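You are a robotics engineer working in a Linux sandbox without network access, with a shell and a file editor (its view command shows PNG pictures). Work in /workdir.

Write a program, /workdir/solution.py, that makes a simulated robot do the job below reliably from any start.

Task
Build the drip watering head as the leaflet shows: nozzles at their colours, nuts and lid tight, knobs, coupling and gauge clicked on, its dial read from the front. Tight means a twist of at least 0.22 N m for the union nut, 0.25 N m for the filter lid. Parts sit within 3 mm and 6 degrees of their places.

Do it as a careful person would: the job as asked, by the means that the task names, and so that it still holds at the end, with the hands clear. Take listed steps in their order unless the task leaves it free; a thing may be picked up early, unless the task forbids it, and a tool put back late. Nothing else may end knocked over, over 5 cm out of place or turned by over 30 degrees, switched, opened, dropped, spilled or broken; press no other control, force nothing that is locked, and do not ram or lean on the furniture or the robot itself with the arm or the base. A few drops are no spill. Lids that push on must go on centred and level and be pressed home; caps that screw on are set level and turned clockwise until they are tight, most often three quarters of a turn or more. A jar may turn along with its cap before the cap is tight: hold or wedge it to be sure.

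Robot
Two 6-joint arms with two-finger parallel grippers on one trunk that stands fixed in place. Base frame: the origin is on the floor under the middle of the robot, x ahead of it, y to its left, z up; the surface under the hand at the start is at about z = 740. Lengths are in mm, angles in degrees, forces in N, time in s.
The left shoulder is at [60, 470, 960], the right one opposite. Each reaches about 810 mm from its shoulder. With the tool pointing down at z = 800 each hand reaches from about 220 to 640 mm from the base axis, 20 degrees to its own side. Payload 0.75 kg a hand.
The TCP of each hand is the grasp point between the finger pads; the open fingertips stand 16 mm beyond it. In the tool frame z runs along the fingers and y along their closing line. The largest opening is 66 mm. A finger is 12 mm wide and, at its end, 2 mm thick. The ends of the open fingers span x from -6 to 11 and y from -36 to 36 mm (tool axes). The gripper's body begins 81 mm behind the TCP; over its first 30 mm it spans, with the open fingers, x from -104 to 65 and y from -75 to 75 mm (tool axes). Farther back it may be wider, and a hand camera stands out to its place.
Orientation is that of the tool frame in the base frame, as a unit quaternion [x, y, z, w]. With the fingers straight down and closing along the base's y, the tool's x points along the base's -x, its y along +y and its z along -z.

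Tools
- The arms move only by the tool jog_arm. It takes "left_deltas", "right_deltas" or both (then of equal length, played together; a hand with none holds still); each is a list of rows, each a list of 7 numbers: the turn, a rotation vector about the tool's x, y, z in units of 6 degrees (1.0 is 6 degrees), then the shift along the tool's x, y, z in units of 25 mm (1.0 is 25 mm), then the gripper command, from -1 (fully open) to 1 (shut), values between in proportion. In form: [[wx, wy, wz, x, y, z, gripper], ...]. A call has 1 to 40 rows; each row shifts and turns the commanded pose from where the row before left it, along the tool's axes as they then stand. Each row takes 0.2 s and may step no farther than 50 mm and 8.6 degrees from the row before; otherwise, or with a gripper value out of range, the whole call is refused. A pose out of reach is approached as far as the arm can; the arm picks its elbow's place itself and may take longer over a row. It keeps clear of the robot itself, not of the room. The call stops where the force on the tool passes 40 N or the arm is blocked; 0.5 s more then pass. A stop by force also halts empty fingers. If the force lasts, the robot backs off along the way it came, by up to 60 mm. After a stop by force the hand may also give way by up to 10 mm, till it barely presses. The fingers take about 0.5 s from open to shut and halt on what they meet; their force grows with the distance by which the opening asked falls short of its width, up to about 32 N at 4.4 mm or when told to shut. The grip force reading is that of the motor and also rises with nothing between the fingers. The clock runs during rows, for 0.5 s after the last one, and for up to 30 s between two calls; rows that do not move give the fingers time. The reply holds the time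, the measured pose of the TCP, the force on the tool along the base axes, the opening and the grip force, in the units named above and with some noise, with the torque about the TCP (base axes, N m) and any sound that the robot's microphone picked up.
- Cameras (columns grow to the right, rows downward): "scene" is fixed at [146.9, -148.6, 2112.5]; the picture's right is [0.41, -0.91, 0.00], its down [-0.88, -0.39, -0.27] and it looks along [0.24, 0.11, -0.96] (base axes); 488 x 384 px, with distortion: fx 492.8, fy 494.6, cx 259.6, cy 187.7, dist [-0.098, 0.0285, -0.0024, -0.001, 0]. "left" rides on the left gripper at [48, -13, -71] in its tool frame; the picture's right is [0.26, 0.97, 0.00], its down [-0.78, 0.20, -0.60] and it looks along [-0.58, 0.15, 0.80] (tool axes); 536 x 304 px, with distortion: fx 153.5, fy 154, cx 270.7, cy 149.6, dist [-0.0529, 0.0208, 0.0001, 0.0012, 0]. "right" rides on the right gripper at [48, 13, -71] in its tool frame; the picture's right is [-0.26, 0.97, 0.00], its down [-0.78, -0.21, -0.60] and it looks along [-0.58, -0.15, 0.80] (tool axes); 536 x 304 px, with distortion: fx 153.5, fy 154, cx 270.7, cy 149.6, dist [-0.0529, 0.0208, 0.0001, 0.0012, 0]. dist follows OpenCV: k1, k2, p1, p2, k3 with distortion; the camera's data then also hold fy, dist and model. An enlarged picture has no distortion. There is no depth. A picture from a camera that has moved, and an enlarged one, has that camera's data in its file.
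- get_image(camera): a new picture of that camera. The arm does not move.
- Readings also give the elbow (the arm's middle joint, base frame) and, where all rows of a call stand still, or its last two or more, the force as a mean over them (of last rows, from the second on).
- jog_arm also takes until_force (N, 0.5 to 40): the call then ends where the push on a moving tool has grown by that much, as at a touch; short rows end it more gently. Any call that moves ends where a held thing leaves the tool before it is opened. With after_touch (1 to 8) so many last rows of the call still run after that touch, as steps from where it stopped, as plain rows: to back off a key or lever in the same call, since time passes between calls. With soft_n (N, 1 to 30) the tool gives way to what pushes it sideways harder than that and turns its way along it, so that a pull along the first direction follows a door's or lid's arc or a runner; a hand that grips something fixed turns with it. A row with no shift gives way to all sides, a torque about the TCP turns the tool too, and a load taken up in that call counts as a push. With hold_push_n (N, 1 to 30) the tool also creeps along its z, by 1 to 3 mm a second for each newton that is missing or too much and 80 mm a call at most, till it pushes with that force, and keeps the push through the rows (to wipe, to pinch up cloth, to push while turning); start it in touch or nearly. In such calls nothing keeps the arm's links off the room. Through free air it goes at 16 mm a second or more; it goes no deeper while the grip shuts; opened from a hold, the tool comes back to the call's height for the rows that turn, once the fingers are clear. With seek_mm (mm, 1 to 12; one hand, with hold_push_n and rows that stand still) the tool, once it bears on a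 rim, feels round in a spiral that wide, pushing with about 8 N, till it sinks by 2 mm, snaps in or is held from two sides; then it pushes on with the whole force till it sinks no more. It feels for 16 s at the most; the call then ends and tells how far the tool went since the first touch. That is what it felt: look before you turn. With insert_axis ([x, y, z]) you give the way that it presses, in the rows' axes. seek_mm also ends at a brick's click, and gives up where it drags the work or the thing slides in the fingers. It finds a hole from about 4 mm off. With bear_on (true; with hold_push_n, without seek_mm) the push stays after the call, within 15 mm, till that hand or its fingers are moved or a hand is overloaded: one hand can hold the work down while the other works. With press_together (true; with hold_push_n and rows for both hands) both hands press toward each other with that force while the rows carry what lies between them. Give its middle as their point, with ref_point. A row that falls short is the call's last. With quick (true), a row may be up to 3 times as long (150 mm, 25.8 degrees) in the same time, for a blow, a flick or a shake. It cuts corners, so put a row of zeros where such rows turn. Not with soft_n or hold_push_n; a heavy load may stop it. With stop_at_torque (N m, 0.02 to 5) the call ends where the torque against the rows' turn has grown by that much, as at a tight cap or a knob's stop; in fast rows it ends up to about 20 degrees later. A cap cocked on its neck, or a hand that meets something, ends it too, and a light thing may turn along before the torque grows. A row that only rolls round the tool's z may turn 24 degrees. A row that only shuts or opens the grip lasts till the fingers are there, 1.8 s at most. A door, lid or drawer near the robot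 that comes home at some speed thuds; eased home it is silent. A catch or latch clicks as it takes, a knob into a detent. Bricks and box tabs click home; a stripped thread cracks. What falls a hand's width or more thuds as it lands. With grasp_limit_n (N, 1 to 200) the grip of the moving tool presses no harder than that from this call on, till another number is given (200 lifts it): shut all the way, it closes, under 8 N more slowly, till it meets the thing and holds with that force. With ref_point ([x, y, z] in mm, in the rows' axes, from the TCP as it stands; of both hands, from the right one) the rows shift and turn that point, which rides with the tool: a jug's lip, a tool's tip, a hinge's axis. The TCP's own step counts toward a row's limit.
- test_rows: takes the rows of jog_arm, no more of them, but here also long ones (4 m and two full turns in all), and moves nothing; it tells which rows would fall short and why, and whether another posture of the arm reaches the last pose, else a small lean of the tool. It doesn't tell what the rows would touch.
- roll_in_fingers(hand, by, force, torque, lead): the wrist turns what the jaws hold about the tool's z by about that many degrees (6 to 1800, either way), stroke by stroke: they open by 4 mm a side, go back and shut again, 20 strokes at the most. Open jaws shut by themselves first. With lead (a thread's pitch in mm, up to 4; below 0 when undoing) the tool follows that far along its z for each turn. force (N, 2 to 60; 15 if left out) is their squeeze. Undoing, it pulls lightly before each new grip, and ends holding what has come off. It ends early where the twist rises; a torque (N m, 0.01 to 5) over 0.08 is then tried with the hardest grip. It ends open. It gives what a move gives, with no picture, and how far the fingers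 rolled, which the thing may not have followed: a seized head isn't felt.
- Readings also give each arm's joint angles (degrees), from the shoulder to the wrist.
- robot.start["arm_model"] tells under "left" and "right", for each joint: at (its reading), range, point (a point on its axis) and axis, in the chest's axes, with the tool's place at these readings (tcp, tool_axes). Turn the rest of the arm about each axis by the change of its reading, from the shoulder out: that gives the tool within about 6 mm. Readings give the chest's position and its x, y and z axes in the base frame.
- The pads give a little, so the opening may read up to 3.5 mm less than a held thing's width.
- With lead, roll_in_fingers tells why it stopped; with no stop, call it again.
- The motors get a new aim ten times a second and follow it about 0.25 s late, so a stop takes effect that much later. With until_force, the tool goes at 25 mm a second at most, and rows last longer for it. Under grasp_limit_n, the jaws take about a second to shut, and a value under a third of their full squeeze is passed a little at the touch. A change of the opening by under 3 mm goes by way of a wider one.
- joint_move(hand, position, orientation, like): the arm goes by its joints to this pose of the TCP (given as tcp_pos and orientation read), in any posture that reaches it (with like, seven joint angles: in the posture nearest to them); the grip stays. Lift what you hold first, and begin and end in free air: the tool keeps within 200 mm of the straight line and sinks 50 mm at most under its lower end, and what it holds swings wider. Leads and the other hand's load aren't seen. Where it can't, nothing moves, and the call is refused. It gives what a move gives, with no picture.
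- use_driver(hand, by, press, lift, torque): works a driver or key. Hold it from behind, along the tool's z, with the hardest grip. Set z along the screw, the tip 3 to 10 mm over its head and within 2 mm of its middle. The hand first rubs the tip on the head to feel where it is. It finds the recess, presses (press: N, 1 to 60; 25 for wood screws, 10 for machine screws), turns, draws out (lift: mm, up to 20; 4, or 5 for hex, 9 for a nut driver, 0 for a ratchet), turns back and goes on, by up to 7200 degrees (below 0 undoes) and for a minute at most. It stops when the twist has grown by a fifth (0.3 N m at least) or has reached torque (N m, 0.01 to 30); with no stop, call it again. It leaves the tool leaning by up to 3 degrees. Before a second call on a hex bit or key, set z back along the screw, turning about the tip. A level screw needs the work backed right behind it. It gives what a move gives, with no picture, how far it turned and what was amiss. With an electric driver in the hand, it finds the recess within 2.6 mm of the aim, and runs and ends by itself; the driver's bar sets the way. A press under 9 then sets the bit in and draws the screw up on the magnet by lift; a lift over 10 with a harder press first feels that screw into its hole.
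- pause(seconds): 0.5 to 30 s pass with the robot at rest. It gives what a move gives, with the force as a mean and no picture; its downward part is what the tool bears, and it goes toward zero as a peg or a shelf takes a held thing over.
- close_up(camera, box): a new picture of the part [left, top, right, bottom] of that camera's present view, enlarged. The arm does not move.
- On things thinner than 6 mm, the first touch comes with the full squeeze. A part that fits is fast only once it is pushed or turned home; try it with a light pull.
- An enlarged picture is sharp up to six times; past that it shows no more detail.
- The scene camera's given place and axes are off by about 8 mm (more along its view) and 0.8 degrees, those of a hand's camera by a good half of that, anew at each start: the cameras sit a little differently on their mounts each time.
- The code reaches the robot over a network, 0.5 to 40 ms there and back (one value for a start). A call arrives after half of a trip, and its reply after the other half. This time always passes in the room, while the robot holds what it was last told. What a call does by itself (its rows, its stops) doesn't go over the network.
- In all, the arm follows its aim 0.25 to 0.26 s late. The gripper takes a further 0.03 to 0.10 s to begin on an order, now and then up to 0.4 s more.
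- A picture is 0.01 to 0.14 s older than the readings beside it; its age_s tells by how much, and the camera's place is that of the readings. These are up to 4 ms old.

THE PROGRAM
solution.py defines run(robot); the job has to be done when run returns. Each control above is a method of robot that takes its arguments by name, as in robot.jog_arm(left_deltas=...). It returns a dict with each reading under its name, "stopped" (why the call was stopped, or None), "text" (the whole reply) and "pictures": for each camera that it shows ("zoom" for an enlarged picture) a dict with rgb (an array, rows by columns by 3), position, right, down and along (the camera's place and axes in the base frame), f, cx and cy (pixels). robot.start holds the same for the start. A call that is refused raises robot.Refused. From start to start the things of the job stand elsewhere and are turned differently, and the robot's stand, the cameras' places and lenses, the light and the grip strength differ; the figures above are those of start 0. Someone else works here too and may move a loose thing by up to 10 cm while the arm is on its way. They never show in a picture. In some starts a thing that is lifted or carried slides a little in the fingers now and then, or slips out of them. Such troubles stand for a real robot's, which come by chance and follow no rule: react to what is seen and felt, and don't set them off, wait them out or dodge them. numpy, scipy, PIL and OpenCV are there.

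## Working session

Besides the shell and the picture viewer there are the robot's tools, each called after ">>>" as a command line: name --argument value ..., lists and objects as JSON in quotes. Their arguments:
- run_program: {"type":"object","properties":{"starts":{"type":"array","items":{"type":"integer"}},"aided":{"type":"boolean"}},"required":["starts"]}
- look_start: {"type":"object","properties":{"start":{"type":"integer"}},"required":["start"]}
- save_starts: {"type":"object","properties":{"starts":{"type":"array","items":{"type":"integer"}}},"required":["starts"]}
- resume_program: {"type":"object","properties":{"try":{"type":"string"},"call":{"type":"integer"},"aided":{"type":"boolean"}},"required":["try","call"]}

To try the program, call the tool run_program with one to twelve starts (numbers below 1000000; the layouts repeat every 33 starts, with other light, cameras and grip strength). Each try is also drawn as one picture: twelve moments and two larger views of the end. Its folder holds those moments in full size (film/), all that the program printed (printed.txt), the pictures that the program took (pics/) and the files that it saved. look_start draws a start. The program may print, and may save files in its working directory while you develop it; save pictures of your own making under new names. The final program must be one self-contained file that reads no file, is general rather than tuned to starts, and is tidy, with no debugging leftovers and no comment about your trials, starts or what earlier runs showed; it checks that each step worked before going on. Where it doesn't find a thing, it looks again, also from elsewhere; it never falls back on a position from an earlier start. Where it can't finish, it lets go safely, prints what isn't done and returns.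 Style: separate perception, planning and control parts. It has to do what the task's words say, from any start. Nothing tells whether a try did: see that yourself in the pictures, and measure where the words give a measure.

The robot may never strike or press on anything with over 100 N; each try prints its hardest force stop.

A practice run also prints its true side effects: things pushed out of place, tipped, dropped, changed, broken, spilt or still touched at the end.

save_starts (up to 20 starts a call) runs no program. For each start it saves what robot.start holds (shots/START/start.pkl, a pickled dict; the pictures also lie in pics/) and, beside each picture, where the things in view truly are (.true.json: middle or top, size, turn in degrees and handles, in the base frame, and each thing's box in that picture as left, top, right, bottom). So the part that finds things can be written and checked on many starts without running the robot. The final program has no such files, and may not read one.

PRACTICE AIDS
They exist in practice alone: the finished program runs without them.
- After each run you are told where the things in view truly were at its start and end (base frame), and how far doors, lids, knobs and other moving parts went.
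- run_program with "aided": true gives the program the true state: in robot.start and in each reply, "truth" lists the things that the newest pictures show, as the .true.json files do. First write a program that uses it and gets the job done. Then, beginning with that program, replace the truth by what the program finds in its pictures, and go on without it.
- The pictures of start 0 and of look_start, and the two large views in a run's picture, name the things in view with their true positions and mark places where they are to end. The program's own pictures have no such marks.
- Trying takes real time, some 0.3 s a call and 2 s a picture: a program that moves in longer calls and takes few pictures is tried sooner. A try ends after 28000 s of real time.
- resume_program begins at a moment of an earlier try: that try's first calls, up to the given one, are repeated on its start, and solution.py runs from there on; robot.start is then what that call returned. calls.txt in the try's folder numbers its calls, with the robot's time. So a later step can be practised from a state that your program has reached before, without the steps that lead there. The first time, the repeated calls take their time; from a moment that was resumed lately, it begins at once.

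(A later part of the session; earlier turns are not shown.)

>>> run_program --starts '[364,365,366,367,370,372,374,379,380,382,387,392]'

```text
start 364: the program ran to its end; ended at 917 s after 504 calls; force stops 0; side effects: none; picture: runs/045_start364/film.png
truly, at the start (base frame, mm): manifold plate middle [435.0, 94.0, 779.0], turned 166.0 degrees; rubber seal middle [490.0, 450.0, 757.0], turned -90.0 degrees; red nozzle middle [555.0, 380.0, 771.0], turned -90.0 degrees; rubber seal middle [490.0, 380.0, 757.0], turned -90.0 degrees; blue nozzle middle [555.0, 310.0, 771.0], turned -90.0 degrees; rubber seal middle [490.0, 310.0, 757.0], turned -90.0 degrees; yellow nozzle middle [555.0, 450.0, 771.0], turned -90.0 degrees; filter screen middle [650.0, -81.0, 772.0], turned 143.0 degrees; filter gasket middle [495.0, -221.0, 757.0], turned -86.0 degrees; union nut middle [625.0, 455.0, 756.0], turned -90.0 degrees; valve knob middle [693.0, 450.0, 758.0], turned -90.0 degrees; union nut middle [643.0, 396.0, 756.0], turned -172.0 degrees; valve knob middle [693.0, 380.0, 758.0], turned -90.0 degrees; union nut middle [625.0, 305.0, 756.0], turned -90.0 degrees; valve knob middle [693.0, 310.0, 758.0], turned -90.0 degrees; filter lid middle [578.0, -125.0, 763.0], turned -86.0 degrees
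truly, at the end (base frame, mm): manifold plate middle [379.0, 97.0, 779.0], turned 176.0 degrees; rubber seal middle [490.0, 450.0, 757.0], turned -90.0 degrees; red nozzle middle [555.0, 380.0, 771.0], turned -90.0 degrees; rubber seal middle [490.0, 380.0, 757.0], turned -90.0 degrees; blue nozzle middle [555.0, 310.0, 771.0], turned -90.0 degrees; rubber seal middle [490.0, 310.0, 757.0], turned -90.0 degrees; yellow nozzle middle [555.0, 450.0, 771.0], turned -90.0 degrees; filter gasket middle [375.0, 32.0, 804.0], turned -43.0 degrees; union nut middle [625.0, 455.0, 756.0], turned -90.0 degrees; valve knob middle [693.0, 450.0, 758.0], turned -90.0 degrees; union nut middle [643.0, 396.0, 756.0], turned -172.0 degrees; valve knob middle [693.0, 380.0, 758.0], turned -90.0 degrees; union nut middle [625.0, 305.0, 756.0], turned -90.0 degrees; valve knob middle [693.0, 310.0, 758.0], turned -90.0 degrees; filter lid middle [374.0, 31.0, 821.0], turned -116.0 degrees; hose coupling middle [452.0, 26.0, 813.0], turned -46.0 degrees
Trouble: stopped in row 7 (left hand): the arm was blocked; the commanded pose is now the measured one
Tight: filter lid, at 0.55 N m after 3.2 turns
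Trouble: stopped in row 9 (right hand): the held thing left the tool; the commanded pose is now the measured one
Trouble: no way to take the pressure gauge at [318.  17. 778.]
Trouble: no way to take the pressure gauge at [318.  17. 778.]
Trouble: no way to take the pressure gauge at [335.  16. 778.]
Trouble: no way to take the pressure gauge at [335.  16. 778.]
Trouble: no way to take the pressure gauge at [335.  16. 778.]
Trouble: no way to take the pressure gauge at [335.  16. 778.]
Trouble: no way to take the pressure gauge at [335.  16. 778.]
Trouble: no way to take the pressure gauge at [335.  16. 778.]
Trouble: no way to take the pressure gauge at [335.  16. 778.]
Not done: pressure gauge
Not done: valve knob
Not done: valve knob
Not done: valve knob
Not done: rubber seal
Not done: rubber seal
Not done: rubber seal
Not done: red nozzle
Not done: blue nozzle
Not done: yellow nozzle
Not done: union nut
Not done: union nut
Not done: union nut

start 365: the program ran to its end; ended at 1596 s after 1067 calls; force stops 0; side effects: none; picture: runs/045_start365/film.png
truly, at the start (base frame, mm): manifold plate middle [541.0, 46.0, 779.0], turned -97.0 degrees; rubber seal middle [440.0, 400.0, 757.0], turned -90.0 degrees; red nozzle middle [505.0, 330.0, 771.0], turned -90.0 degrees; rubber seal middle [440.0, 330.0, 757.0], turned -90.0 degrees; blue nozzle middle [505.0, 260.0, 771.0], turned -90.0 degrees; rubber seal middle [440.0, 260.0, 757.0], turned -90.0 degrees; yellow nozzle middle [505.0, 400.0, 771.0], turned -90.0 degrees; filter screen middle [580.0, -333.0, 772.0], turned 160.0 degrees; filter gasket middle [449.0, -266.0, 757.0], turned -87.0 degrees; union nut middle [574.0, 422.0, 756.0], turned -45.0 degrees; valve knob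 middle [643.0, 400.0, 758.0], turned -90.0 degrees; union nut middle [571.0, 344.0, 756.0], turned -156.0 degrees; valve knob middle [643.0, 330.0, 758.0], turned -90.0 degrees; union nut middle [575.0, 255.0, 756.0], turned -90.0 degrees; valve knob middle [643.0, 260.0, 758.0], turned -90.0 degrees; filter lid middle [534.0, -171.0, 763.0], turned -87.0 degrees
truly, at the end (base frame, mm): manifold plate middle [313.0, 39.0, 779.0], turned -96.0 degrees; red nozzle middle [263.0, 122.0, 814.0], turned -143.0 degrees; rubber seal middle [255.0, 45.0, 788.0], turned -137.0 degrees; blue nozzle middle [255.0, 45.0, 814.0], turned -127.0 degrees; rubber seal middle [264.0, 122.0, 788.0], turned -138.0 degrees; yellow nozzle middle [248.0, -33.0, 814.0], turned -144.0 degrees; filter gasket middle [379.0, 31.0, 804.0], turned -90.0 degrees; union nut middle [247.0, -33.0, 796.0], turned -124.0 degrees; valve knob middle [307.0, -39.0, 798.0], turned -156.0 degrees; union nut middle [255.0, 45.0, 796.0], turned 141.0 degrees; valve knob middle [315.0, 39.0, 798.0], turned -126.0 degrees; union nut middle [263.0, 122.0, 796.0], turned -154.0 degrees; valve knob middle [323.0, 116.0, 798.0], turned -142.0 degrees; filter lid middle [379.0, 32.0, 821.0], turned -67.0 degrees; hose coupling middle [387.0, 110.0, 813.0], turned -43.0 degrees; pressure gauge middle [371.0, -45.0, 802.0], turned -96.0 degrees
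Tight: filter lid, at 0.56 N m after 3.0 turns
Tight: union nut, at 0.48 N m after 3.1 turns
Tight: union nut, at 0.60 N m after 3.1 turns
Tight: union nut, at 0.50 N m after 3.1 turns

start 366: the program ran to its end; ended at 1563 s after 1041 calls; force stops 0; side effects: none; picture: runs/045_start366/film.png
truly, at the start (base frame, mm): manifold plate middle [507.0, 44.0, 779.0], turned -96.0 degrees; rubber seal middle [440.0, 400.0, 757.0], turned -90.0 degrees; red nozzle middle [505.0, 330.0, 771.0], turned -90.0 degrees; rubber seal middle [440.0, 330.0, 757.0], turned -90.0 degrees; blue nozzle middle [505.0, 260.0, 771.0], turned -90.0 degrees; rubber seal middle [440.0, 260.0, 757.0], turned -90.0 degrees; yellow nozzle middle [505.0, 400.0, 771.0], turned -90.0 degrees; filter screen middle [408.0, -143.0, 772.0], turned -26.0 degrees; filter gasket middle [455.0, -260.0, 757.0], turned -90.0 degrees; union nut middle [575.0, 405.0, 756.0], turned -90.0 degrees; valve knob middle [643.0, 400.0, 758.0], turned -90.0 degrees; union nut middle [575.0, 330.0, 756.0], turned -90.0 degrees; valve knob middle [643.0, 330.0, 758.0], turned -90.0 degrees; union nut middle [575.0, 255.0, 756.0], turned -90.0 degrees; valve knob middle [661.0, 251.0, 758.0], turned 171.0 degrees; filter lid middle [545.0, -170.0, 763.0], turned -90.0 degrees
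truly, at the end (base frame, mm): manifold plate middle [310.0, 43.0, 779.0], turned -98.0 degrees; rubber seal middle [242.0, -26.0, 788.0], turned -141.0 degrees; red nozzle middle [262.0, 128.0, 814.0], turned -131.0 degrees; rubber seal middle [252.0, 51.0, 788.0], turned -139.0 degrees; blue nozzle middle [252.0, 51.0, 814.0], turned -131.0 degrees; rubber seal middle [263.0, 127.0, 788.0], turned -117.0 degrees; yellow nozzle middle [242.0, -27.0, 814.0], turned -148.0 degrees; filter screen middle [376.0, 35.0, 806.0], turned -19.0 degrees; filter gasket middle [375.0, 34.0, 804.0], turned -101.0 degrees; union nut middle [242.0, -27.0, 796.0], turned -177.0 degrees; valve knob middle [301.0, -35.0, 798.0], turned -158.0 degrees; union nut middle [252.0, 51.0, 796.0], turned -161.0 degrees; valve knob middle [312.0, 43.0, 798.0], turned -128.0 degrees; union nut middle [263.0, 128.0, 796.0], turned -127.0 degrees; valve knob middle [322.0, 120.0, 798.0], turned 164.0 degrees; filter lid middle [375.0, 34.0, 821.0], turned -74.0 degrees
Tight: filter lid, at 0.49 N m after 3.0 turns
Trouble: stopped in row 8 (right hand): the held thing left the tool; the commanded pose is now the measured one
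Trouble: stopped in row 3 (left hand): the held thing left the tool; the commanded pose is now the measured one
Tight: union nut, at 0.50 N m after 3.1 turns
Tight: union nut, at 0.55 N m after 3.1 turns
Tight: union nut, at 0.50 N m after 4.1 turns

start 367: the program ran to its end; ended at 1663 s after 1123 calls; force stops 0; side effects: none; picture: runs/045_start367/film.png
truly, at the start (base frame, mm): manifold plate middle [532.0, -44.0, 779.0], turned -89.0 degrees; rubber seal middle [440.0, 300.0, 757.0], turned -90.0 degrees; red nozzle middle [505.0, 230.0, 771.0], turned -90.0 degrees; rubber seal middle [440.0, 230.0, 757.0], turned -90.0 degrees; blue nozzle middle [505.0, 160.0, 771.0], turned -90.0 degrees; rubber seal middle [440.0, 160.0, 757.0], turned -90.0 degrees; yellow nozzle middle [505.0, 300.0, 771.0], turned -90.0 degrees; filter screen middle [430.0, -425.0, 772.0], turned 55.0 degrees; filter gasket middle [423.0, -362.0, 757.0], turned -83.0 degrees; union nut middle [575.0, 305.0, 756.0], turned -90.0 degrees; valve knob middle [643.0, 300.0, 758.0], turned -90.0 degrees; union nut middle [576.0, 213.0, 756.0], turned -118.0 degrees; valve knob middle [643.0, 230.0, 758.0], turned -90.0 degrees; union nut middle [575.0, 155.0, 756.0], turned -90.0 degrees; valve knob middle [633.0, 179.0, 758.0], turned -162.0 degrees; filter lid middle [502.0, -262.0, 763.0], turned -83.0 degrees
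truly, at the end (base frame, mm): manifold plate middle [313.0, -43.0, 779.0], turned -88.0 degrees; red nozzle middle [253.0, 33.0, 814.0], turned -135.0 degrees; rubber seal middle [255.0, -45.0, 788.0], turned -141.0 degrees; blue nozzle middle [255.0, -44.0, 814.0], turned -135.0 degrees; rubber seal middle [252.0, 33.0, 788.0], turned -119.0 degrees; yellow nozzle middle [258.0, -123.0, 814.0], turned -166.0 degrees; filter screen middle [379.0, -40.0, 806.0], turned 88.0 degrees; filter gasket middle [378.0, -41.0, 804.0], turned -51.0 degrees; union nut middle [258.0, -123.0, 796.0], turned -162.0 degrees; valve knob middle [318.0, -121.0, 798.0], turned -149.0 degrees; union nut middle [255.0, -45.0, 796.0], turned 170.0 degrees; valve knob middle [315.0, -43.0, 798.0], turned -133.0 degrees; union nut middle [252.0, 33.0, 796.0], turned -170.0 degrees; valve knob middle [312.0, 35.0, 798.0], turned 170.0 degrees; filter lid middle [379.0, -41.0, 821.0], turned -69.0 degrees; hose coupling middle [376.0, 37.0, 812.0], turned -38.0 degrees
Tight: filter lid, at 0.58 N m after 3.0 turns
Tight: union nut, at 0.50 N m after 3.2 turns
Tight: union nut, at 0.48 N m after 3.1 turns
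Tight: union nut, at 0.51 N m after 3.1 turns

start 370: the program ran to its end; ended at 1539 s after 1058 calls; force stops 0; side effects: none; picture: runs/045_start370/film.png
truly, at the start (base frame, mm): manifold plate middle [510.0, 101.0, 779.0], turned -166.0 degrees; rubber seal middle [440.0, 450.0, 757.0], turned -90.0 degrees; red nozzle middle [505.0, 380.0, 771.0], turned -90.0 degrees; rubber seal middle [440.0, 380.0, 757.0], turned -90.0 degrees; blue nozzle middle [505.0, 310.0, 771.0], turned -90.0 degrees; rubber seal middle [440.0, 310.0, 757.0], turned -90.0 degrees; yellow nozzle middle [505.0, 450.0, 771.0], turned -90.0 degrees; filter screen middle [623.0, -86.0, 772.0], turned 14.0 degrees; filter gasket middle [448.0, -210.0, 757.0], turned -89.0 degrees; union nut middle [575.0, 455.0, 756.0], turned -90.0 degrees; valve knob middle [643.0, 450.0, 758.0], turned -90.0 degrees; union nut middle [575.0, 380.0, 756.0], turned -90.0 degrees; valve knob middle [662.0, 399.0, 758.0], turned -110.0 degrees; union nut middle [575.0, 305.0, 756.0], turned -90.0 degrees; valve knob middle [658.0, 317.0, 758.0], turned 35.0 degrees; filter lid middle [537.0, -119.0, 763.0], turned -89.0 degrees
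truly, at the end (base frame, mm): manifold plate middle [344.0, 60.0, 779.0], turned -164.0 degrees; rubber seal middle [253.0, 94.0, 788.0], turned 156.0 degrees; red nozzle middle [403.0, 138.0, 814.0], turned -124.0 degrees; rubber seal middle [329.0, 117.0, 788.0], turned -127.0 degrees; blue nozzle middle [328.0, 116.0, 814.0], turned -140.0 degrees; rubber seal middle [404.0, 136.0, 788.0], turned -112.0 degrees; yellow nozzle middle [253.0, 95.0, 814.0], turned -134.0 degrees; filter screen middle [363.0, -3.0, 806.0], turned 45.0 degrees; filter gasket middle [363.0, -3.0, 804.0], turned -50.0 degrees; union nut middle [254.0, 94.0, 796.0], turned -165.0 degrees; valve knob middle [270.0, 37.0, 798.0], turned -149.0 degrees; union nut middle [329.0, 116.0, 796.0], turned -148.0 degrees; valve knob middle [345.0, 58.0, 798.0], turned -168.0 degrees; union nut middle [404.0, 137.0, 796.0], turned -135.0 degrees; valve knob middle [420.0, 80.0, 798.0], turned 6.0 degrees; filter lid middle [363.0, -3.0, 821.0], turned -79.0 degrees
Trouble: the fingers closed to 0 mm on the filter gasket
Tight: filter lid, at 0.59 N m after 3.1 turns
Trouble: stopped in row 19 (left hand): the held thing left the tool; the commanded pose is now the measured one
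Tight: union nut, at 0.59 N m after 3.1 turns
Tight: union nut, at 0.48 N m after 3.1 turns
Tight: union nut, at 0.50 N m after 3.1 turns

start 372: the program ran to its end; ended at 1567 s after 1053 calls; force stops 0; side effects: none; picture: runs/045_start372/film.png
truly, at the start (base frame, mm): manifold plate middle [533.0, -52.0, 779.0], turned -91.0 degrees; rubber seal middle [440.0, 300.0, 757.0], turned -90.0 degrees; red nozzle middle [505.0, 230.0, 771.0], turned -90.0 degrees; rubber seal middle [440.0, 230.0, 757.0], turned -90.0 degrees; blue nozzle middle [505.0, 160.0, 771.0], turned -90.0 degrees; rubber seal middle [440.0, 160.0, 757.0], turned -90.0 degrees; yellow nozzle middle [505.0, 300.0, 771.0], turned -90.0 degrees; filter screen middle [564.0, -211.0, 772.0], turned -23.0 degrees; filter gasket middle [448.0, -355.0, 757.0], turned -94.0 degrees; union nut middle [577.0, 289.0, 756.0], turned -28.0 degrees; valve knob middle [643.0, 300.0, 758.0], turned -90.0 degrees; union nut middle [575.0, 230.0, 756.0], turned -90.0 degrees; valve knob middle [643.0, 230.0, 758.0], turned -90.0 degrees; union nut middle [575.0, 155.0, 756.0], turned -90.0 degrees; valve knob middle [625.0, 171.0, 758.0], turned 31.0 degrees; filter lid middle [544.0, -271.0, 763.0], turned -94.0 degrees
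truly, at the end (base frame, mm): manifold plate middle [315.0, -35.0, 779.0], turned -91.0 degrees; red nozzle middle [257.0, 44.0, 814.0], turned -120.0 degrees; blue nozzle middle [257.0, -34.0, 814.0], turned -138.0 degrees; rubber seal middle [258.0, 44.0, 788.0], turned -107.0 degrees; yellow nozzle middle [256.0, -112.0, 814.0], turned -153.0 degrees; filter gasket middle [381.0, -36.0, 804.0], turned -46.0 degrees; union nut middle [256.0, -112.0, 796.0], turned -103.0 degrees; valve knob middle [316.0, -113.0, 798.0], turned -136.0 degrees; union nut middle [257.0, -34.0, 796.0], turned -169.0 degrees; valve knob middle [317.0, -35.0, 798.0], turned -140.0 degrees; union nut middle [258.0, 44.0, 796.0], turned -137.0 degrees; valve knob middle [318.0, 43.0, 798.0], turned -1.0 degrees; filter lid middle [381.0, -36.0, 821.0], turned -71.0 degrees; hose coupling middle [382.0, 42.0, 813.0], turned -46.0 degrees; pressure gauge middle [380.0, -114.0, 802.0], turned -90.0 degrees; parts board middle [529.0, -340.0, 749.0], turned -94.0 degrees
Tight: filter lid, at 0.52 N m after 3.0 turns
Tight: union nut, at 0.54 N m after 3.1 turns
Tight: union nut, at 0.51 N m after 3.1 turns
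Tight: union nut, at 0.52 N m after 3.1 turns

start 374: the program ran to its end; ended at 1477 s after 1026 calls; force stops 0; side effects: none; picture: runs/045_start374/film.png
truly, at the start (base frame, mm): manifold plate middle [394.0, 100.0, 779.0], turned -94.0 degrees; rubber seal middle [440.0, 455.0, 757.0], turned -91.0 degrees; red nozzle middle [504.0, 384.0, 771.0], turned -91.0 degrees; rubber seal middle [439.0, 385.0, 757.0], turned -91.0 degrees; blue nozzle middle [504.0, 314.0, 771.0], turned -91.0 degrees; rubber seal middle [439.0, 315.0, 757.0], turned -91.0 degrees; yellow nozzle middle [505.0, 454.0, 771.0], turned -91.0 degrees; filter screen middle [599.0, 183.0, 764.0], turned 169.0 degrees; filter gasket middle [430.0, -209.0, 757.0], turned -87.0 degrees; union nut middle [575.0, 459.0, 756.0], turned -91.0 degrees; valve knob middle [643.0, 453.0, 758.0], turned -91.0 degrees; union nut middle [574.0, 384.0, 756.0], turned -91.0 degrees; valve knob middle [650.0, 395.0, 758.0], turned -117.0 degrees; union nut middle [574.0, 309.0, 756.0], turned -91.0 degrees; valve knob middle [660.0, 308.0, 758.0], turned 141.0 degrees; filter lid middle [514.0, -114.0, 763.0], turned -87.0 degrees
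truly, at the end (base frame, mm): manifold plate middle [393.0, 101.0, 779.0], turned -94.0 degrees; rubber seal middle [330.0, 27.0, 788.0], turned -157.0 degrees; red nozzle middle [340.0, 182.0, 814.0], turned -132.0 degrees; rubber seal middle [335.0, 104.0, 788.0], turned -122.0 degrees; blue nozzle middle [335.0, 105.0, 814.0], turned -128.0 degrees; rubber seal middle [340.0, 182.0, 788.0], turned -119.0 degrees; yellow nozzle middle [330.0, 27.0, 814.0], turned -159.0 degrees; filter screen middle [459.0, 96.0, 806.0], turned 149.0 degrees; filter gasket middle [458.0, 95.0, 804.0], turned -13.0 degrees; union nut middle [329.0, 27.0, 796.0], turned -172.0 degrees; valve knob middle [389.0, 23.0, 798.0], turned -140.0 degrees; union nut middle [335.0, 105.0, 796.0], turned -139.0 degrees; valve knob middle [395.0, 101.0, 798.0], turned -163.0 degrees; union nut middle [341.0, 183.0, 796.0], turned -141.0 degrees; valve knob middle [400.0, 178.0, 798.0], turned 121.0 degrees; filter lid middle [459.0, 96.0, 821.0], turned -67.0 degrees
Tight: filter lid, at 0.51 N m after 3.0 turns
Tight: union nut, at 0.62 N m after 3.1 turns
Tight: union nut, at 0.54 N m after 3.1 turns
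Tight: union nut, at 0.58 N m after 3.1 turns

start 379: the program ran to its end; ended at 1583 s after 1054 calls; force stops 0; side effects: none; picture: runs/045_start379/film.png
truly, at the start (base frame, mm): manifold plate middle [518.0, 40.0, 779.0], turned 13.0 degrees; rubber seal middle [440.0, 400.0, 757.0], turned -90.0 degrees; red nozzle middle [505.0, 330.0, 771.0], turned -90.0 degrees; rubber seal middle [440.0, 330.0, 757.0], turned -90.0 degrees; blue nozzle middle [505.0, 260.0, 771.0], turned -90.0 degrees; rubber seal middle [440.0, 260.0, 757.0], turned -90.0 degrees; yellow nozzle middle [505.0, 400.0, 771.0], turned -90.0 degrees; filter screen middle [349.0, -183.0, 754.0], turned 86.0 degrees; filter gasket middle [443.0, -260.0, 757.0], turned -90.0 degrees; union nut middle [565.0, 386.0, 756.0], turned 160.0 degrees; valve knob middle [643.0, 400.0, 758.0], turned -90.0 degrees; union nut middle [575.0, 330.0, 756.0], turned -90.0 degrees; valve knob middle [643.0, 330.0, 758.0], turned -90.0 degrees; union nut middle [579.0, 264.0, 756.0], turned 36.0 degrees; valve knob middle [640.0, 249.0, 758.0], turned 125.0 degrees; filter lid middle [534.0, -171.0, 763.0], turned -90.0 degrees
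truly, at the end (base frame, mm): manifold plate middle [330.0, 0.0, 779.0], turned 11.0 degrees; rubber seal middle [417.0, -42.0, 788.0], turned -31.0 degrees; red nozzle middle [265.0, -71.0, 814.0], turned -144.0 degrees; blue nozzle middle [341.0, -56.0, 814.0], turned -128.0 degrees; rubber seal middle [265.0, -72.0, 788.0], turned -124.0 degrees; yellow nozzle middle [417.0, -42.0, 814.0], turned -161.0 degrees; filter screen middle [318.0, 65.0, 806.0], turned -7.0 degrees; filter gasket middle [316.0, 66.0, 804.0], turned -80.0 degrees; union nut middle [418.0, -42.0, 796.0], turned 108.0 degrees; valve knob middle [406.0, 17.0, 798.0], turned -140.0 degrees; union nut middle [341.0, -57.0, 796.0], turned -154.0 degrees; valve knob middle [329.0, 2.0, 798.0], turned -140.0 degrees; union nut middle [264.0, -72.0, 796.0], turned -46.0 degrees; valve knob middle [253.0, -13.0, 798.0], turned 49.0 degrees; filter lid middle [317.0, 65.0, 821.0], turned -64.0 degrees; hose coupling middle [241.0, 50.0, 812.0], turned -52.0 degrees
Tight: filter lid, at 0.56 N m after 3.0 turns
Tight: union nut, at 0.53 N m after 3.1 turns
Tight: union nut, at 0.50 N m after 3.1 turns
Tight: union nut, at 0.48 N m after 3.1 turns

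start 380: the program ran to its end; ended at 1559 s after 1034 calls; force stops 0; side effects: none; picture: runs/045_start380/film.png
truly, at the start (base frame, mm): manifold plate middle [527.0, 96.0, 779.0], turned 94.0 degrees; rubber seal middle [485.0, 453.0, 757.0], turned -90.0 degrees; red nozzle middle [550.0, 384.0, 771.0], turned -90.0 degrees; rubber seal middle [485.0, 383.0, 757.0], turned -90.0 degrees; blue nozzle middle [551.0, 314.0, 771.0], turned -90.0 degrees; rubber seal middle [486.0, 313.0, 757.0], turned -90.0 degrees; yellow nozzle middle [550.0, 454.0, 771.0], turned -90.0 degrees; filter screen middle [648.0, -263.0, 772.0], turned -50.0 degrees; filter gasket middle [499.0, -222.0, 757.0], turned -88.0 degrees; union nut middle [619.0, 459.0, 756.0], turned -90.0 degrees; valve knob middle [688.0, 455.0, 758.0], turned -90.0 degrees; union nut middle [630.0, 370.0, 756.0], turned 44.0 degrees; valve knob middle [688.0, 385.0, 758.0], turned -90.0 degrees; union nut middle [621.0, 309.0, 756.0], turned -90.0 degrees; valve knob middle [689.0, 315.0, 758.0], turned -90.0 degrees; filter lid middle [594.0, -123.0, 763.0], turned 158.0 degrees
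truly, at the end (base frame, mm): manifold plate middle [318.0, 94.0, 779.0], turned 94.0 degrees; rubber seal middle [370.0, 176.0, 788.0], turned -133.0 degrees; red nozzle middle [381.0, 20.0, 814.0], turned -134.0 degrees; rubber seal middle [376.0, 98.0, 788.0], turned -127.0 degrees; blue nozzle middle [375.0, 98.0, 814.0], turned -136.0 degrees; rubber seal middle [381.0, 20.0, 788.0], turned -119.0 degrees; yellow nozzle middle [369.0, 176.0, 814.0], turned -135.0 degrees; filter screen middle [252.0, 89.0, 806.0], turned -1.0 degrees; filter gasket middle [252.0, 88.0, 804.0], turned -68.0 degrees; union nut middle [370.0, 176.0, 796.0], turned -146.0 degrees; valve knob middle [310.0, 171.0, 798.0], turned -178.0 degrees; union nut middle [376.0, 98.0, 796.0], turned -12.0 degrees; valve knob middle [316.0, 94.0, 798.0], turned -84.0 degrees; union nut middle [382.0, 20.0, 796.0], turned -160.0 degrees; valve knob middle [322.0, 16.0, 798.0], turned -176.0 degrees; filter lid middle [252.0, 89.0, 821.0], turned -175.0 degrees
Trouble: stopped in row 4 (right hand): the held thing left the tool; the commanded pose is now the measured one
Tight: filter lid, at 0.60 N m after 3.0 turns
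Tight: union nut, at 0.55 N m after 3.1 turns
Tight: union nut, at 0.53 N m after 3.0 turns
Tight: union nut, at 0.51 N m after 3.1 turns

start 382: the program ran to its end; ended at 1561 s after 1056 calls; force stops 0; side effects: none; picture: runs/045_start382/film.png
truly, at the start (base frame, mm): manifold plate middle [406.0, -71.0, 779.0], turned -1.0 degrees; rubber seal middle [440.0, 300.0, 757.0], turned -90.0 degrees; red nozzle middle [505.0, 230.0, 771.0], turned -90.0 degrees; rubber seal middle [440.0, 230.0, 757.0], turned -90.0 degrees; blue nozzle middle [505.0, 160.0, 771.0], turned -90.0 degrees; rubber seal middle [440.0, 160.0, 757.0], turned -90.0 degrees; yellow nozzle middle [505.0, 300.0, 771.0], turned -90.0 degrees; filter screen middle [505.0, -212.0, 772.0], turned -86.0 degrees; filter gasket middle [455.0, -360.0, 757.0], turned -90.0 degrees; union nut middle [579.0, 287.0, 756.0], turned -61.0 degrees; valve knob middle [643.0, 300.0, 758.0], turned -90.0 degrees; union nut middle [557.0, 211.0, 756.0], turned -161.0 degrees; valve knob middle [657.0, 227.0, 758.0], turned -58.0 degrees; union nut middle [575.0, 155.0, 756.0], turned -90.0 degrees; valve knob middle [643.0, 160.0, 758.0], turned -90.0 degrees; filter lid middle [545.0, -270.0, 763.0], turned -90.0 degrees
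truly, at the end (base frame, mm): manifold plate middle [331.0, -14.0, 779.0], turned -1.0 degrees; rubber seal middle [407.0, -73.0, 788.0], turned -85.0 degrees; red nozzle middle [252.0, -70.0, 814.0], turned -138.0 degrees; rubber seal middle [329.0, -72.0, 788.0], turned -129.0 degrees; blue nozzle middle [330.0, -72.0, 814.0], turned -124.0 degrees; rubber seal middle [252.0, -70.0, 788.0], turned -123.0 degrees; yellow nozzle middle [408.0, -73.0, 814.0], turned -167.0 degrees; filter screen middle [333.0, 52.0, 806.0], turned -64.0 degrees; filter gasket middle [333.0, 53.0, 804.0], turned -60.0 degrees; union nut middle [408.0, -74.0, 796.0], turned -107.0 degrees; valve knob middle [409.0, -14.0, 798.0], turned -137.0 degrees; union nut middle [330.0, -72.0, 796.0], turned -179.0 degrees; valve knob middle [331.0, -12.0, 798.0], turned -29.0 degrees; union nut middle [252.0, -70.0, 796.0], turned -166.0 degrees; valve knob middle [253.0, -10.0, 798.0], turned -150.0 degrees; filter lid middle [333.0, 52.0, 821.0], turned -68.0 degrees
Tight: filter lid, at 0.52 N m after 3.1 turns
Tight: union nut, at 0.49 N m after 3.0 turns
Tight: union nut, at 0.57 N m after 4.0 turns
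Tight: union nut, at 0.52 N m after 3.1 turns

start 387: the program ran to its end; ended at 1821 s after 1215 calls; force stops 0; side effects: none; picture: runs/045_start387/film.png
truly, at the start (base frame, mm): manifold plate middle [534.0, 49.0, 779.0], turned -87.0 degrees; rubber seal middle [440.0, 400.0, 757.0], turned -90.0 degrees; red nozzle middle [505.0, 330.0, 771.0], turned -90.0 degrees; rubber seal middle [440.0, 330.0, 757.0], turned -90.0 degrees; blue nozzle middle [505.0, 260.0, 771.0], turned -90.0 degrees; rubber seal middle [440.0, 260.0, 757.0], turned -90.0 degrees; yellow nozzle middle [505.0, 400.0, 771.0], turned -90.0 degrees; filter screen middle [336.0, 70.0, 764.0], turned -154.0 degrees; filter gasket middle [455.0, -260.0, 757.0], turned -90.0 degrees; union nut middle [575.0, 405.0, 756.0], turned -90.0 degrees; valve knob middle [643.0, 400.0, 758.0], turned -90.0 degrees; union nut middle [559.0, 347.0, 756.0], turned 180.0 degrees; valve knob middle [643.0, 330.0, 758.0], turned -90.0 degrees; union nut middle [562.0, 281.0, 756.0], turned -44.0 degrees; valve knob middle [625.0, 262.0, 758.0], turned -126.0 degrees; filter lid middle [545.0, -170.0, 763.0], turned -90.0 degrees
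truly, at the end (base frame, mm): manifold plate middle [329.0, 24.0, 779.0], turned -79.0 degrees; red nozzle middle [256.0, 89.0, 814.0], turned -143.0 degrees; rubber seal middle [272.0, 12.0, 788.0], turned -132.0 degrees; blue nozzle middle [272.0, 13.0, 814.0], turned -127.0 degrees; rubber seal middle [257.0, 89.0, 788.0], turned -133.0 degrees; yellow nozzle middle [287.0, -63.0, 814.0], turned -148.0 degrees; filter screen middle [393.0, 37.0, 806.0], turned -144.0 degrees; filter gasket middle [392.0, 37.0, 804.0], turned -77.0 degrees; union nut middle [272.0, 13.0, 796.0], turned -169.0 degrees; valve knob middle [346.0, -52.0, 798.0], turned -143.0 degrees; union nut middle [287.0, -64.0, 796.0], turned 114.0 degrees; valve knob middle [331.0, 25.0, 798.0], turned -112.0 degrees; union nut middle [257.0, 89.0, 796.0], turned -107.0 degrees; valve knob middle [315.0, 101.0, 798.0], turned -159.0 degrees; filter lid middle [393.0, 37.0, 821.0], turned -10.0 degrees; hose coupling middle [378.0, 114.0, 812.0], turned -174.0 degrees
Trouble: stopped in row 6 (right hand): the held thing left the tool; the commanded pose is now the measured one
Tight: filter lid, at 0.51 N m after 3.8 turns
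Tight: union nut, at 0.52 N m after 3.1 turns
Trouble: the union nut is not seen any more
Tight: union nut, at 0.57 N m after 3.1 turns
Tight: union nut, at 0.48 N m after 3.1 turns

start 392: the program ran to its end; ended at 1474 s after 969 calls; force stops 0; side effects: none; picture: runs/045_start392/film.png
truly, at the start (base frame, mm): manifold plate middle [400.0, -3.0, 779.0], turned -83.0 degrees; rubber seal middle [490.0, 350.0, 757.0], turned -90.0 degrees; red nozzle middle [555.0, 280.0, 771.0], turned -90.0 degrees; rubber seal middle [490.0, 280.0, 757.0], turned -90.0 degrees; blue nozzle middle [555.0, 210.0, 771.0], turned -90.0 degrees; rubber seal middle [490.0, 210.0, 757.0], turned -90.0 degrees; yellow nozzle middle [555.0, 350.0, 771.0], turned -90.0 degrees; filter screen middle [586.0, 37.0, 764.0], turned 50.0 degrees; filter gasket middle [505.0, -310.0, 757.0], turned -90.0 degrees; union nut middle [625.0, 355.0, 756.0], turned -90.0 degrees; valve knob middle [686.0, 369.0, 758.0], turned 11.0 degrees; union nut middle [625.0, 280.0, 756.0], turned -90.0 degrees; valve knob middle [704.0, 270.0, 758.0], turned 34.0 degrees; union nut middle [624.0, 222.0, 756.0], turned 78.0 degrees; valve knob middle [693.0, 210.0, 758.0], turned -90.0 degrees; filter lid middle [595.0, -220.0, 763.0], turned -90.0 degrees
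truly, at the end (base frame, mm): manifold plate middle [334.0, 18.0, 779.0], turned -86.0 degrees; rubber seal middle [282.0, -64.0, 788.0], turned -135.0 degrees; red nozzle middle [270.0, 92.0, 814.0], turned -134.0 degrees; rubber seal middle [276.0, 13.0, 788.0], turned -146.0 degrees; blue nozzle middle [276.0, 15.0, 814.0], turned -135.0 degrees; rubber seal middle [270.0, 92.0, 788.0], turned -116.0 degrees; yellow nozzle middle [281.0, -63.0, 814.0], turned -148.0 degrees; filter gasket middle [398.0, 23.0, 804.0], turned -59.0 degrees; union nut middle [281.0, -64.0, 796.0], turned -162.0 degrees; valve knob middle [341.0, -59.0, 798.0], turned -30.0 degrees; union nut middle [276.0, 14.0, 796.0], turned -176.0 degrees; valve knob middle [336.0, 19.0, 798.0], turned 23.0 degrees; union nut middle [270.0, 92.0, 796.0], turned 39.0 degrees; valve knob middle [330.0, 96.0, 798.0], turned 5.0 degrees; filter lid middle [399.0, 23.0, 821.0], turned -68.0 degrees; hose coupling middle [394.0, 101.0, 813.0], turned 83.0 degrees
Tight: filter lid, at 0.53 N m after 3.0 turns
Tight: union nut, at 0.49 N m after 3.0 turns
Tight: union nut, at 0.57 N m after 3.1 turns
Tight: union nut, at 0.55 N m after 3.1 turns
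```

View /workdir/runs/045_start364/film.png

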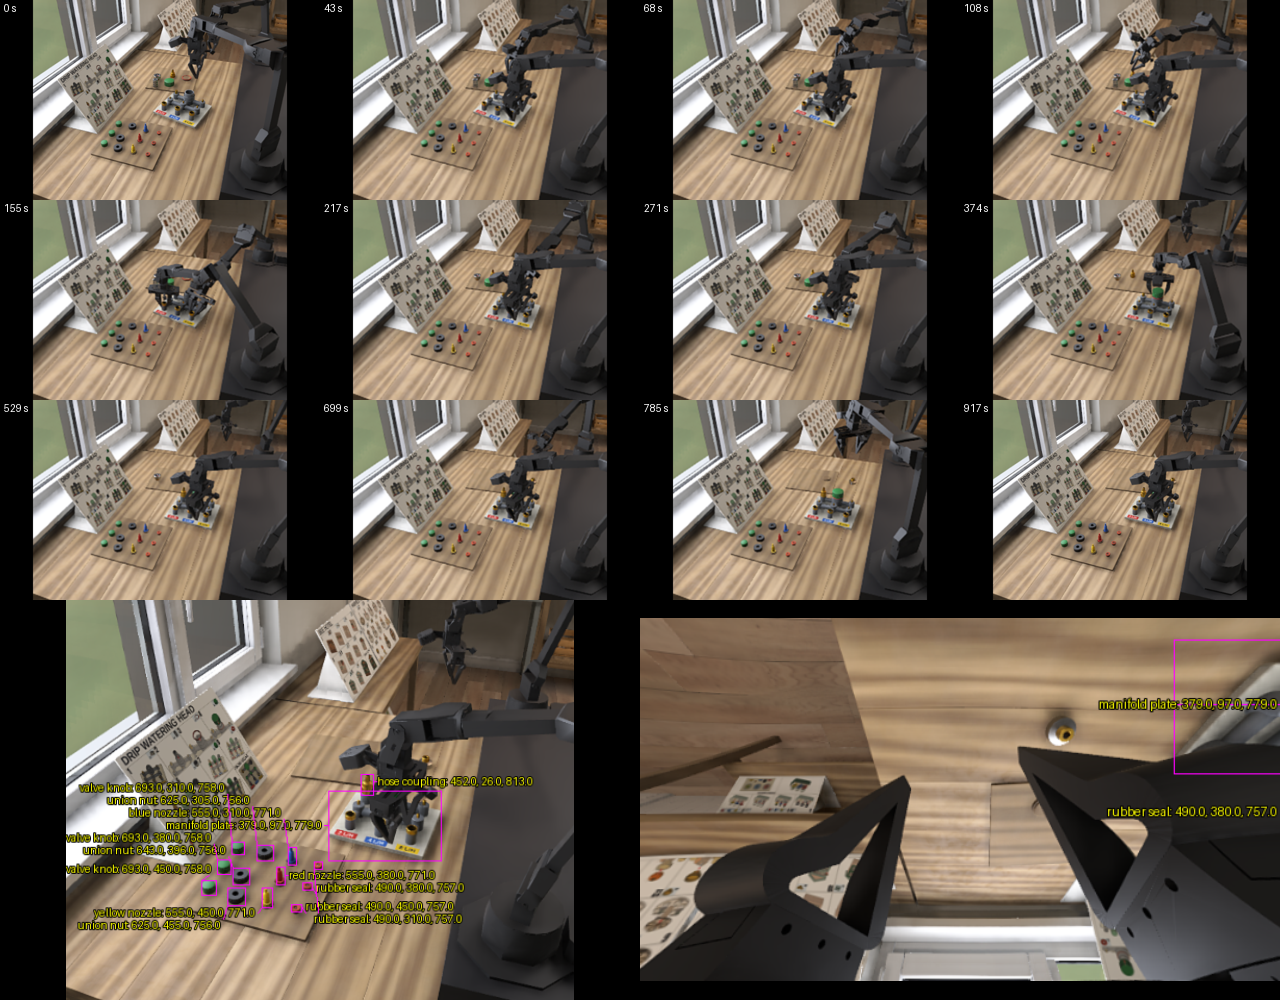

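```bash
cd /workdir; ls runs/045_start364 runs/045_start364/film; ls runs/045_start364/pics | wc -l; ls runs/045_start364/pics | grep png | tail -60 | tr '\n' ' '; grep -n -i -B3 -A25 "left the tool" runs/045_start364/calls.txt | cut -c1-200 | head -80
```

```text
runs/045_start364:
calls.txt
film
film.png
pics
printed.txt
solution.py

runs/045_start364/film:
00_0s.png
01_43s.png
02_68s.png
03_108s.png
04_155s.png
05_217s.png
06_271s.png
07_374s.png
08_529s.png
09_699s.png
10_785s.png
11_917s.png
254
298_zoom.png 302_zoom.png 303_zoom.png 305_zoom.png 307_zoom.png 309_zoom.png 323_zoom.png 325_zoom.png 326_zoom.png 328_zoom.png 329_zoom.png 357_zoom.png 360_zoom.png 378_zoom.png 382_zoom.png 384_zoom.png 386_zoom.png 399_zoom.png 402_zoom.png 411_zoom.png 413_zoom.png 422_zoom.png 432_zoom.png 435_zoom.png 437_zoom.png 440_zoom.png 442_zoom.png 444_zoom.png 447_zoom.png 450_zoom.png 453_zoom.png 455_zoom.png 457_zoom.png 459_zoom.png 462_zoom.png 464_zoom.png 467_zoom.png 469_zoom.png 471_zoom.png 474_zoom.png 477_zoom.png 480_zoom.png 486_zoom.png 493_zoom.png 496_zoom.png 497_zoom.png 500_zoom.png 502_zoom.png 504_zoom.png 506_zoom.png 508_zoom.png 511_zoom.png 513_zoom.png 519_zoom.png 525_zoom.png 531_zoom.png 538_zoom.png 544_zoom.png 550_zoom.png 556_zoom.png 
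```

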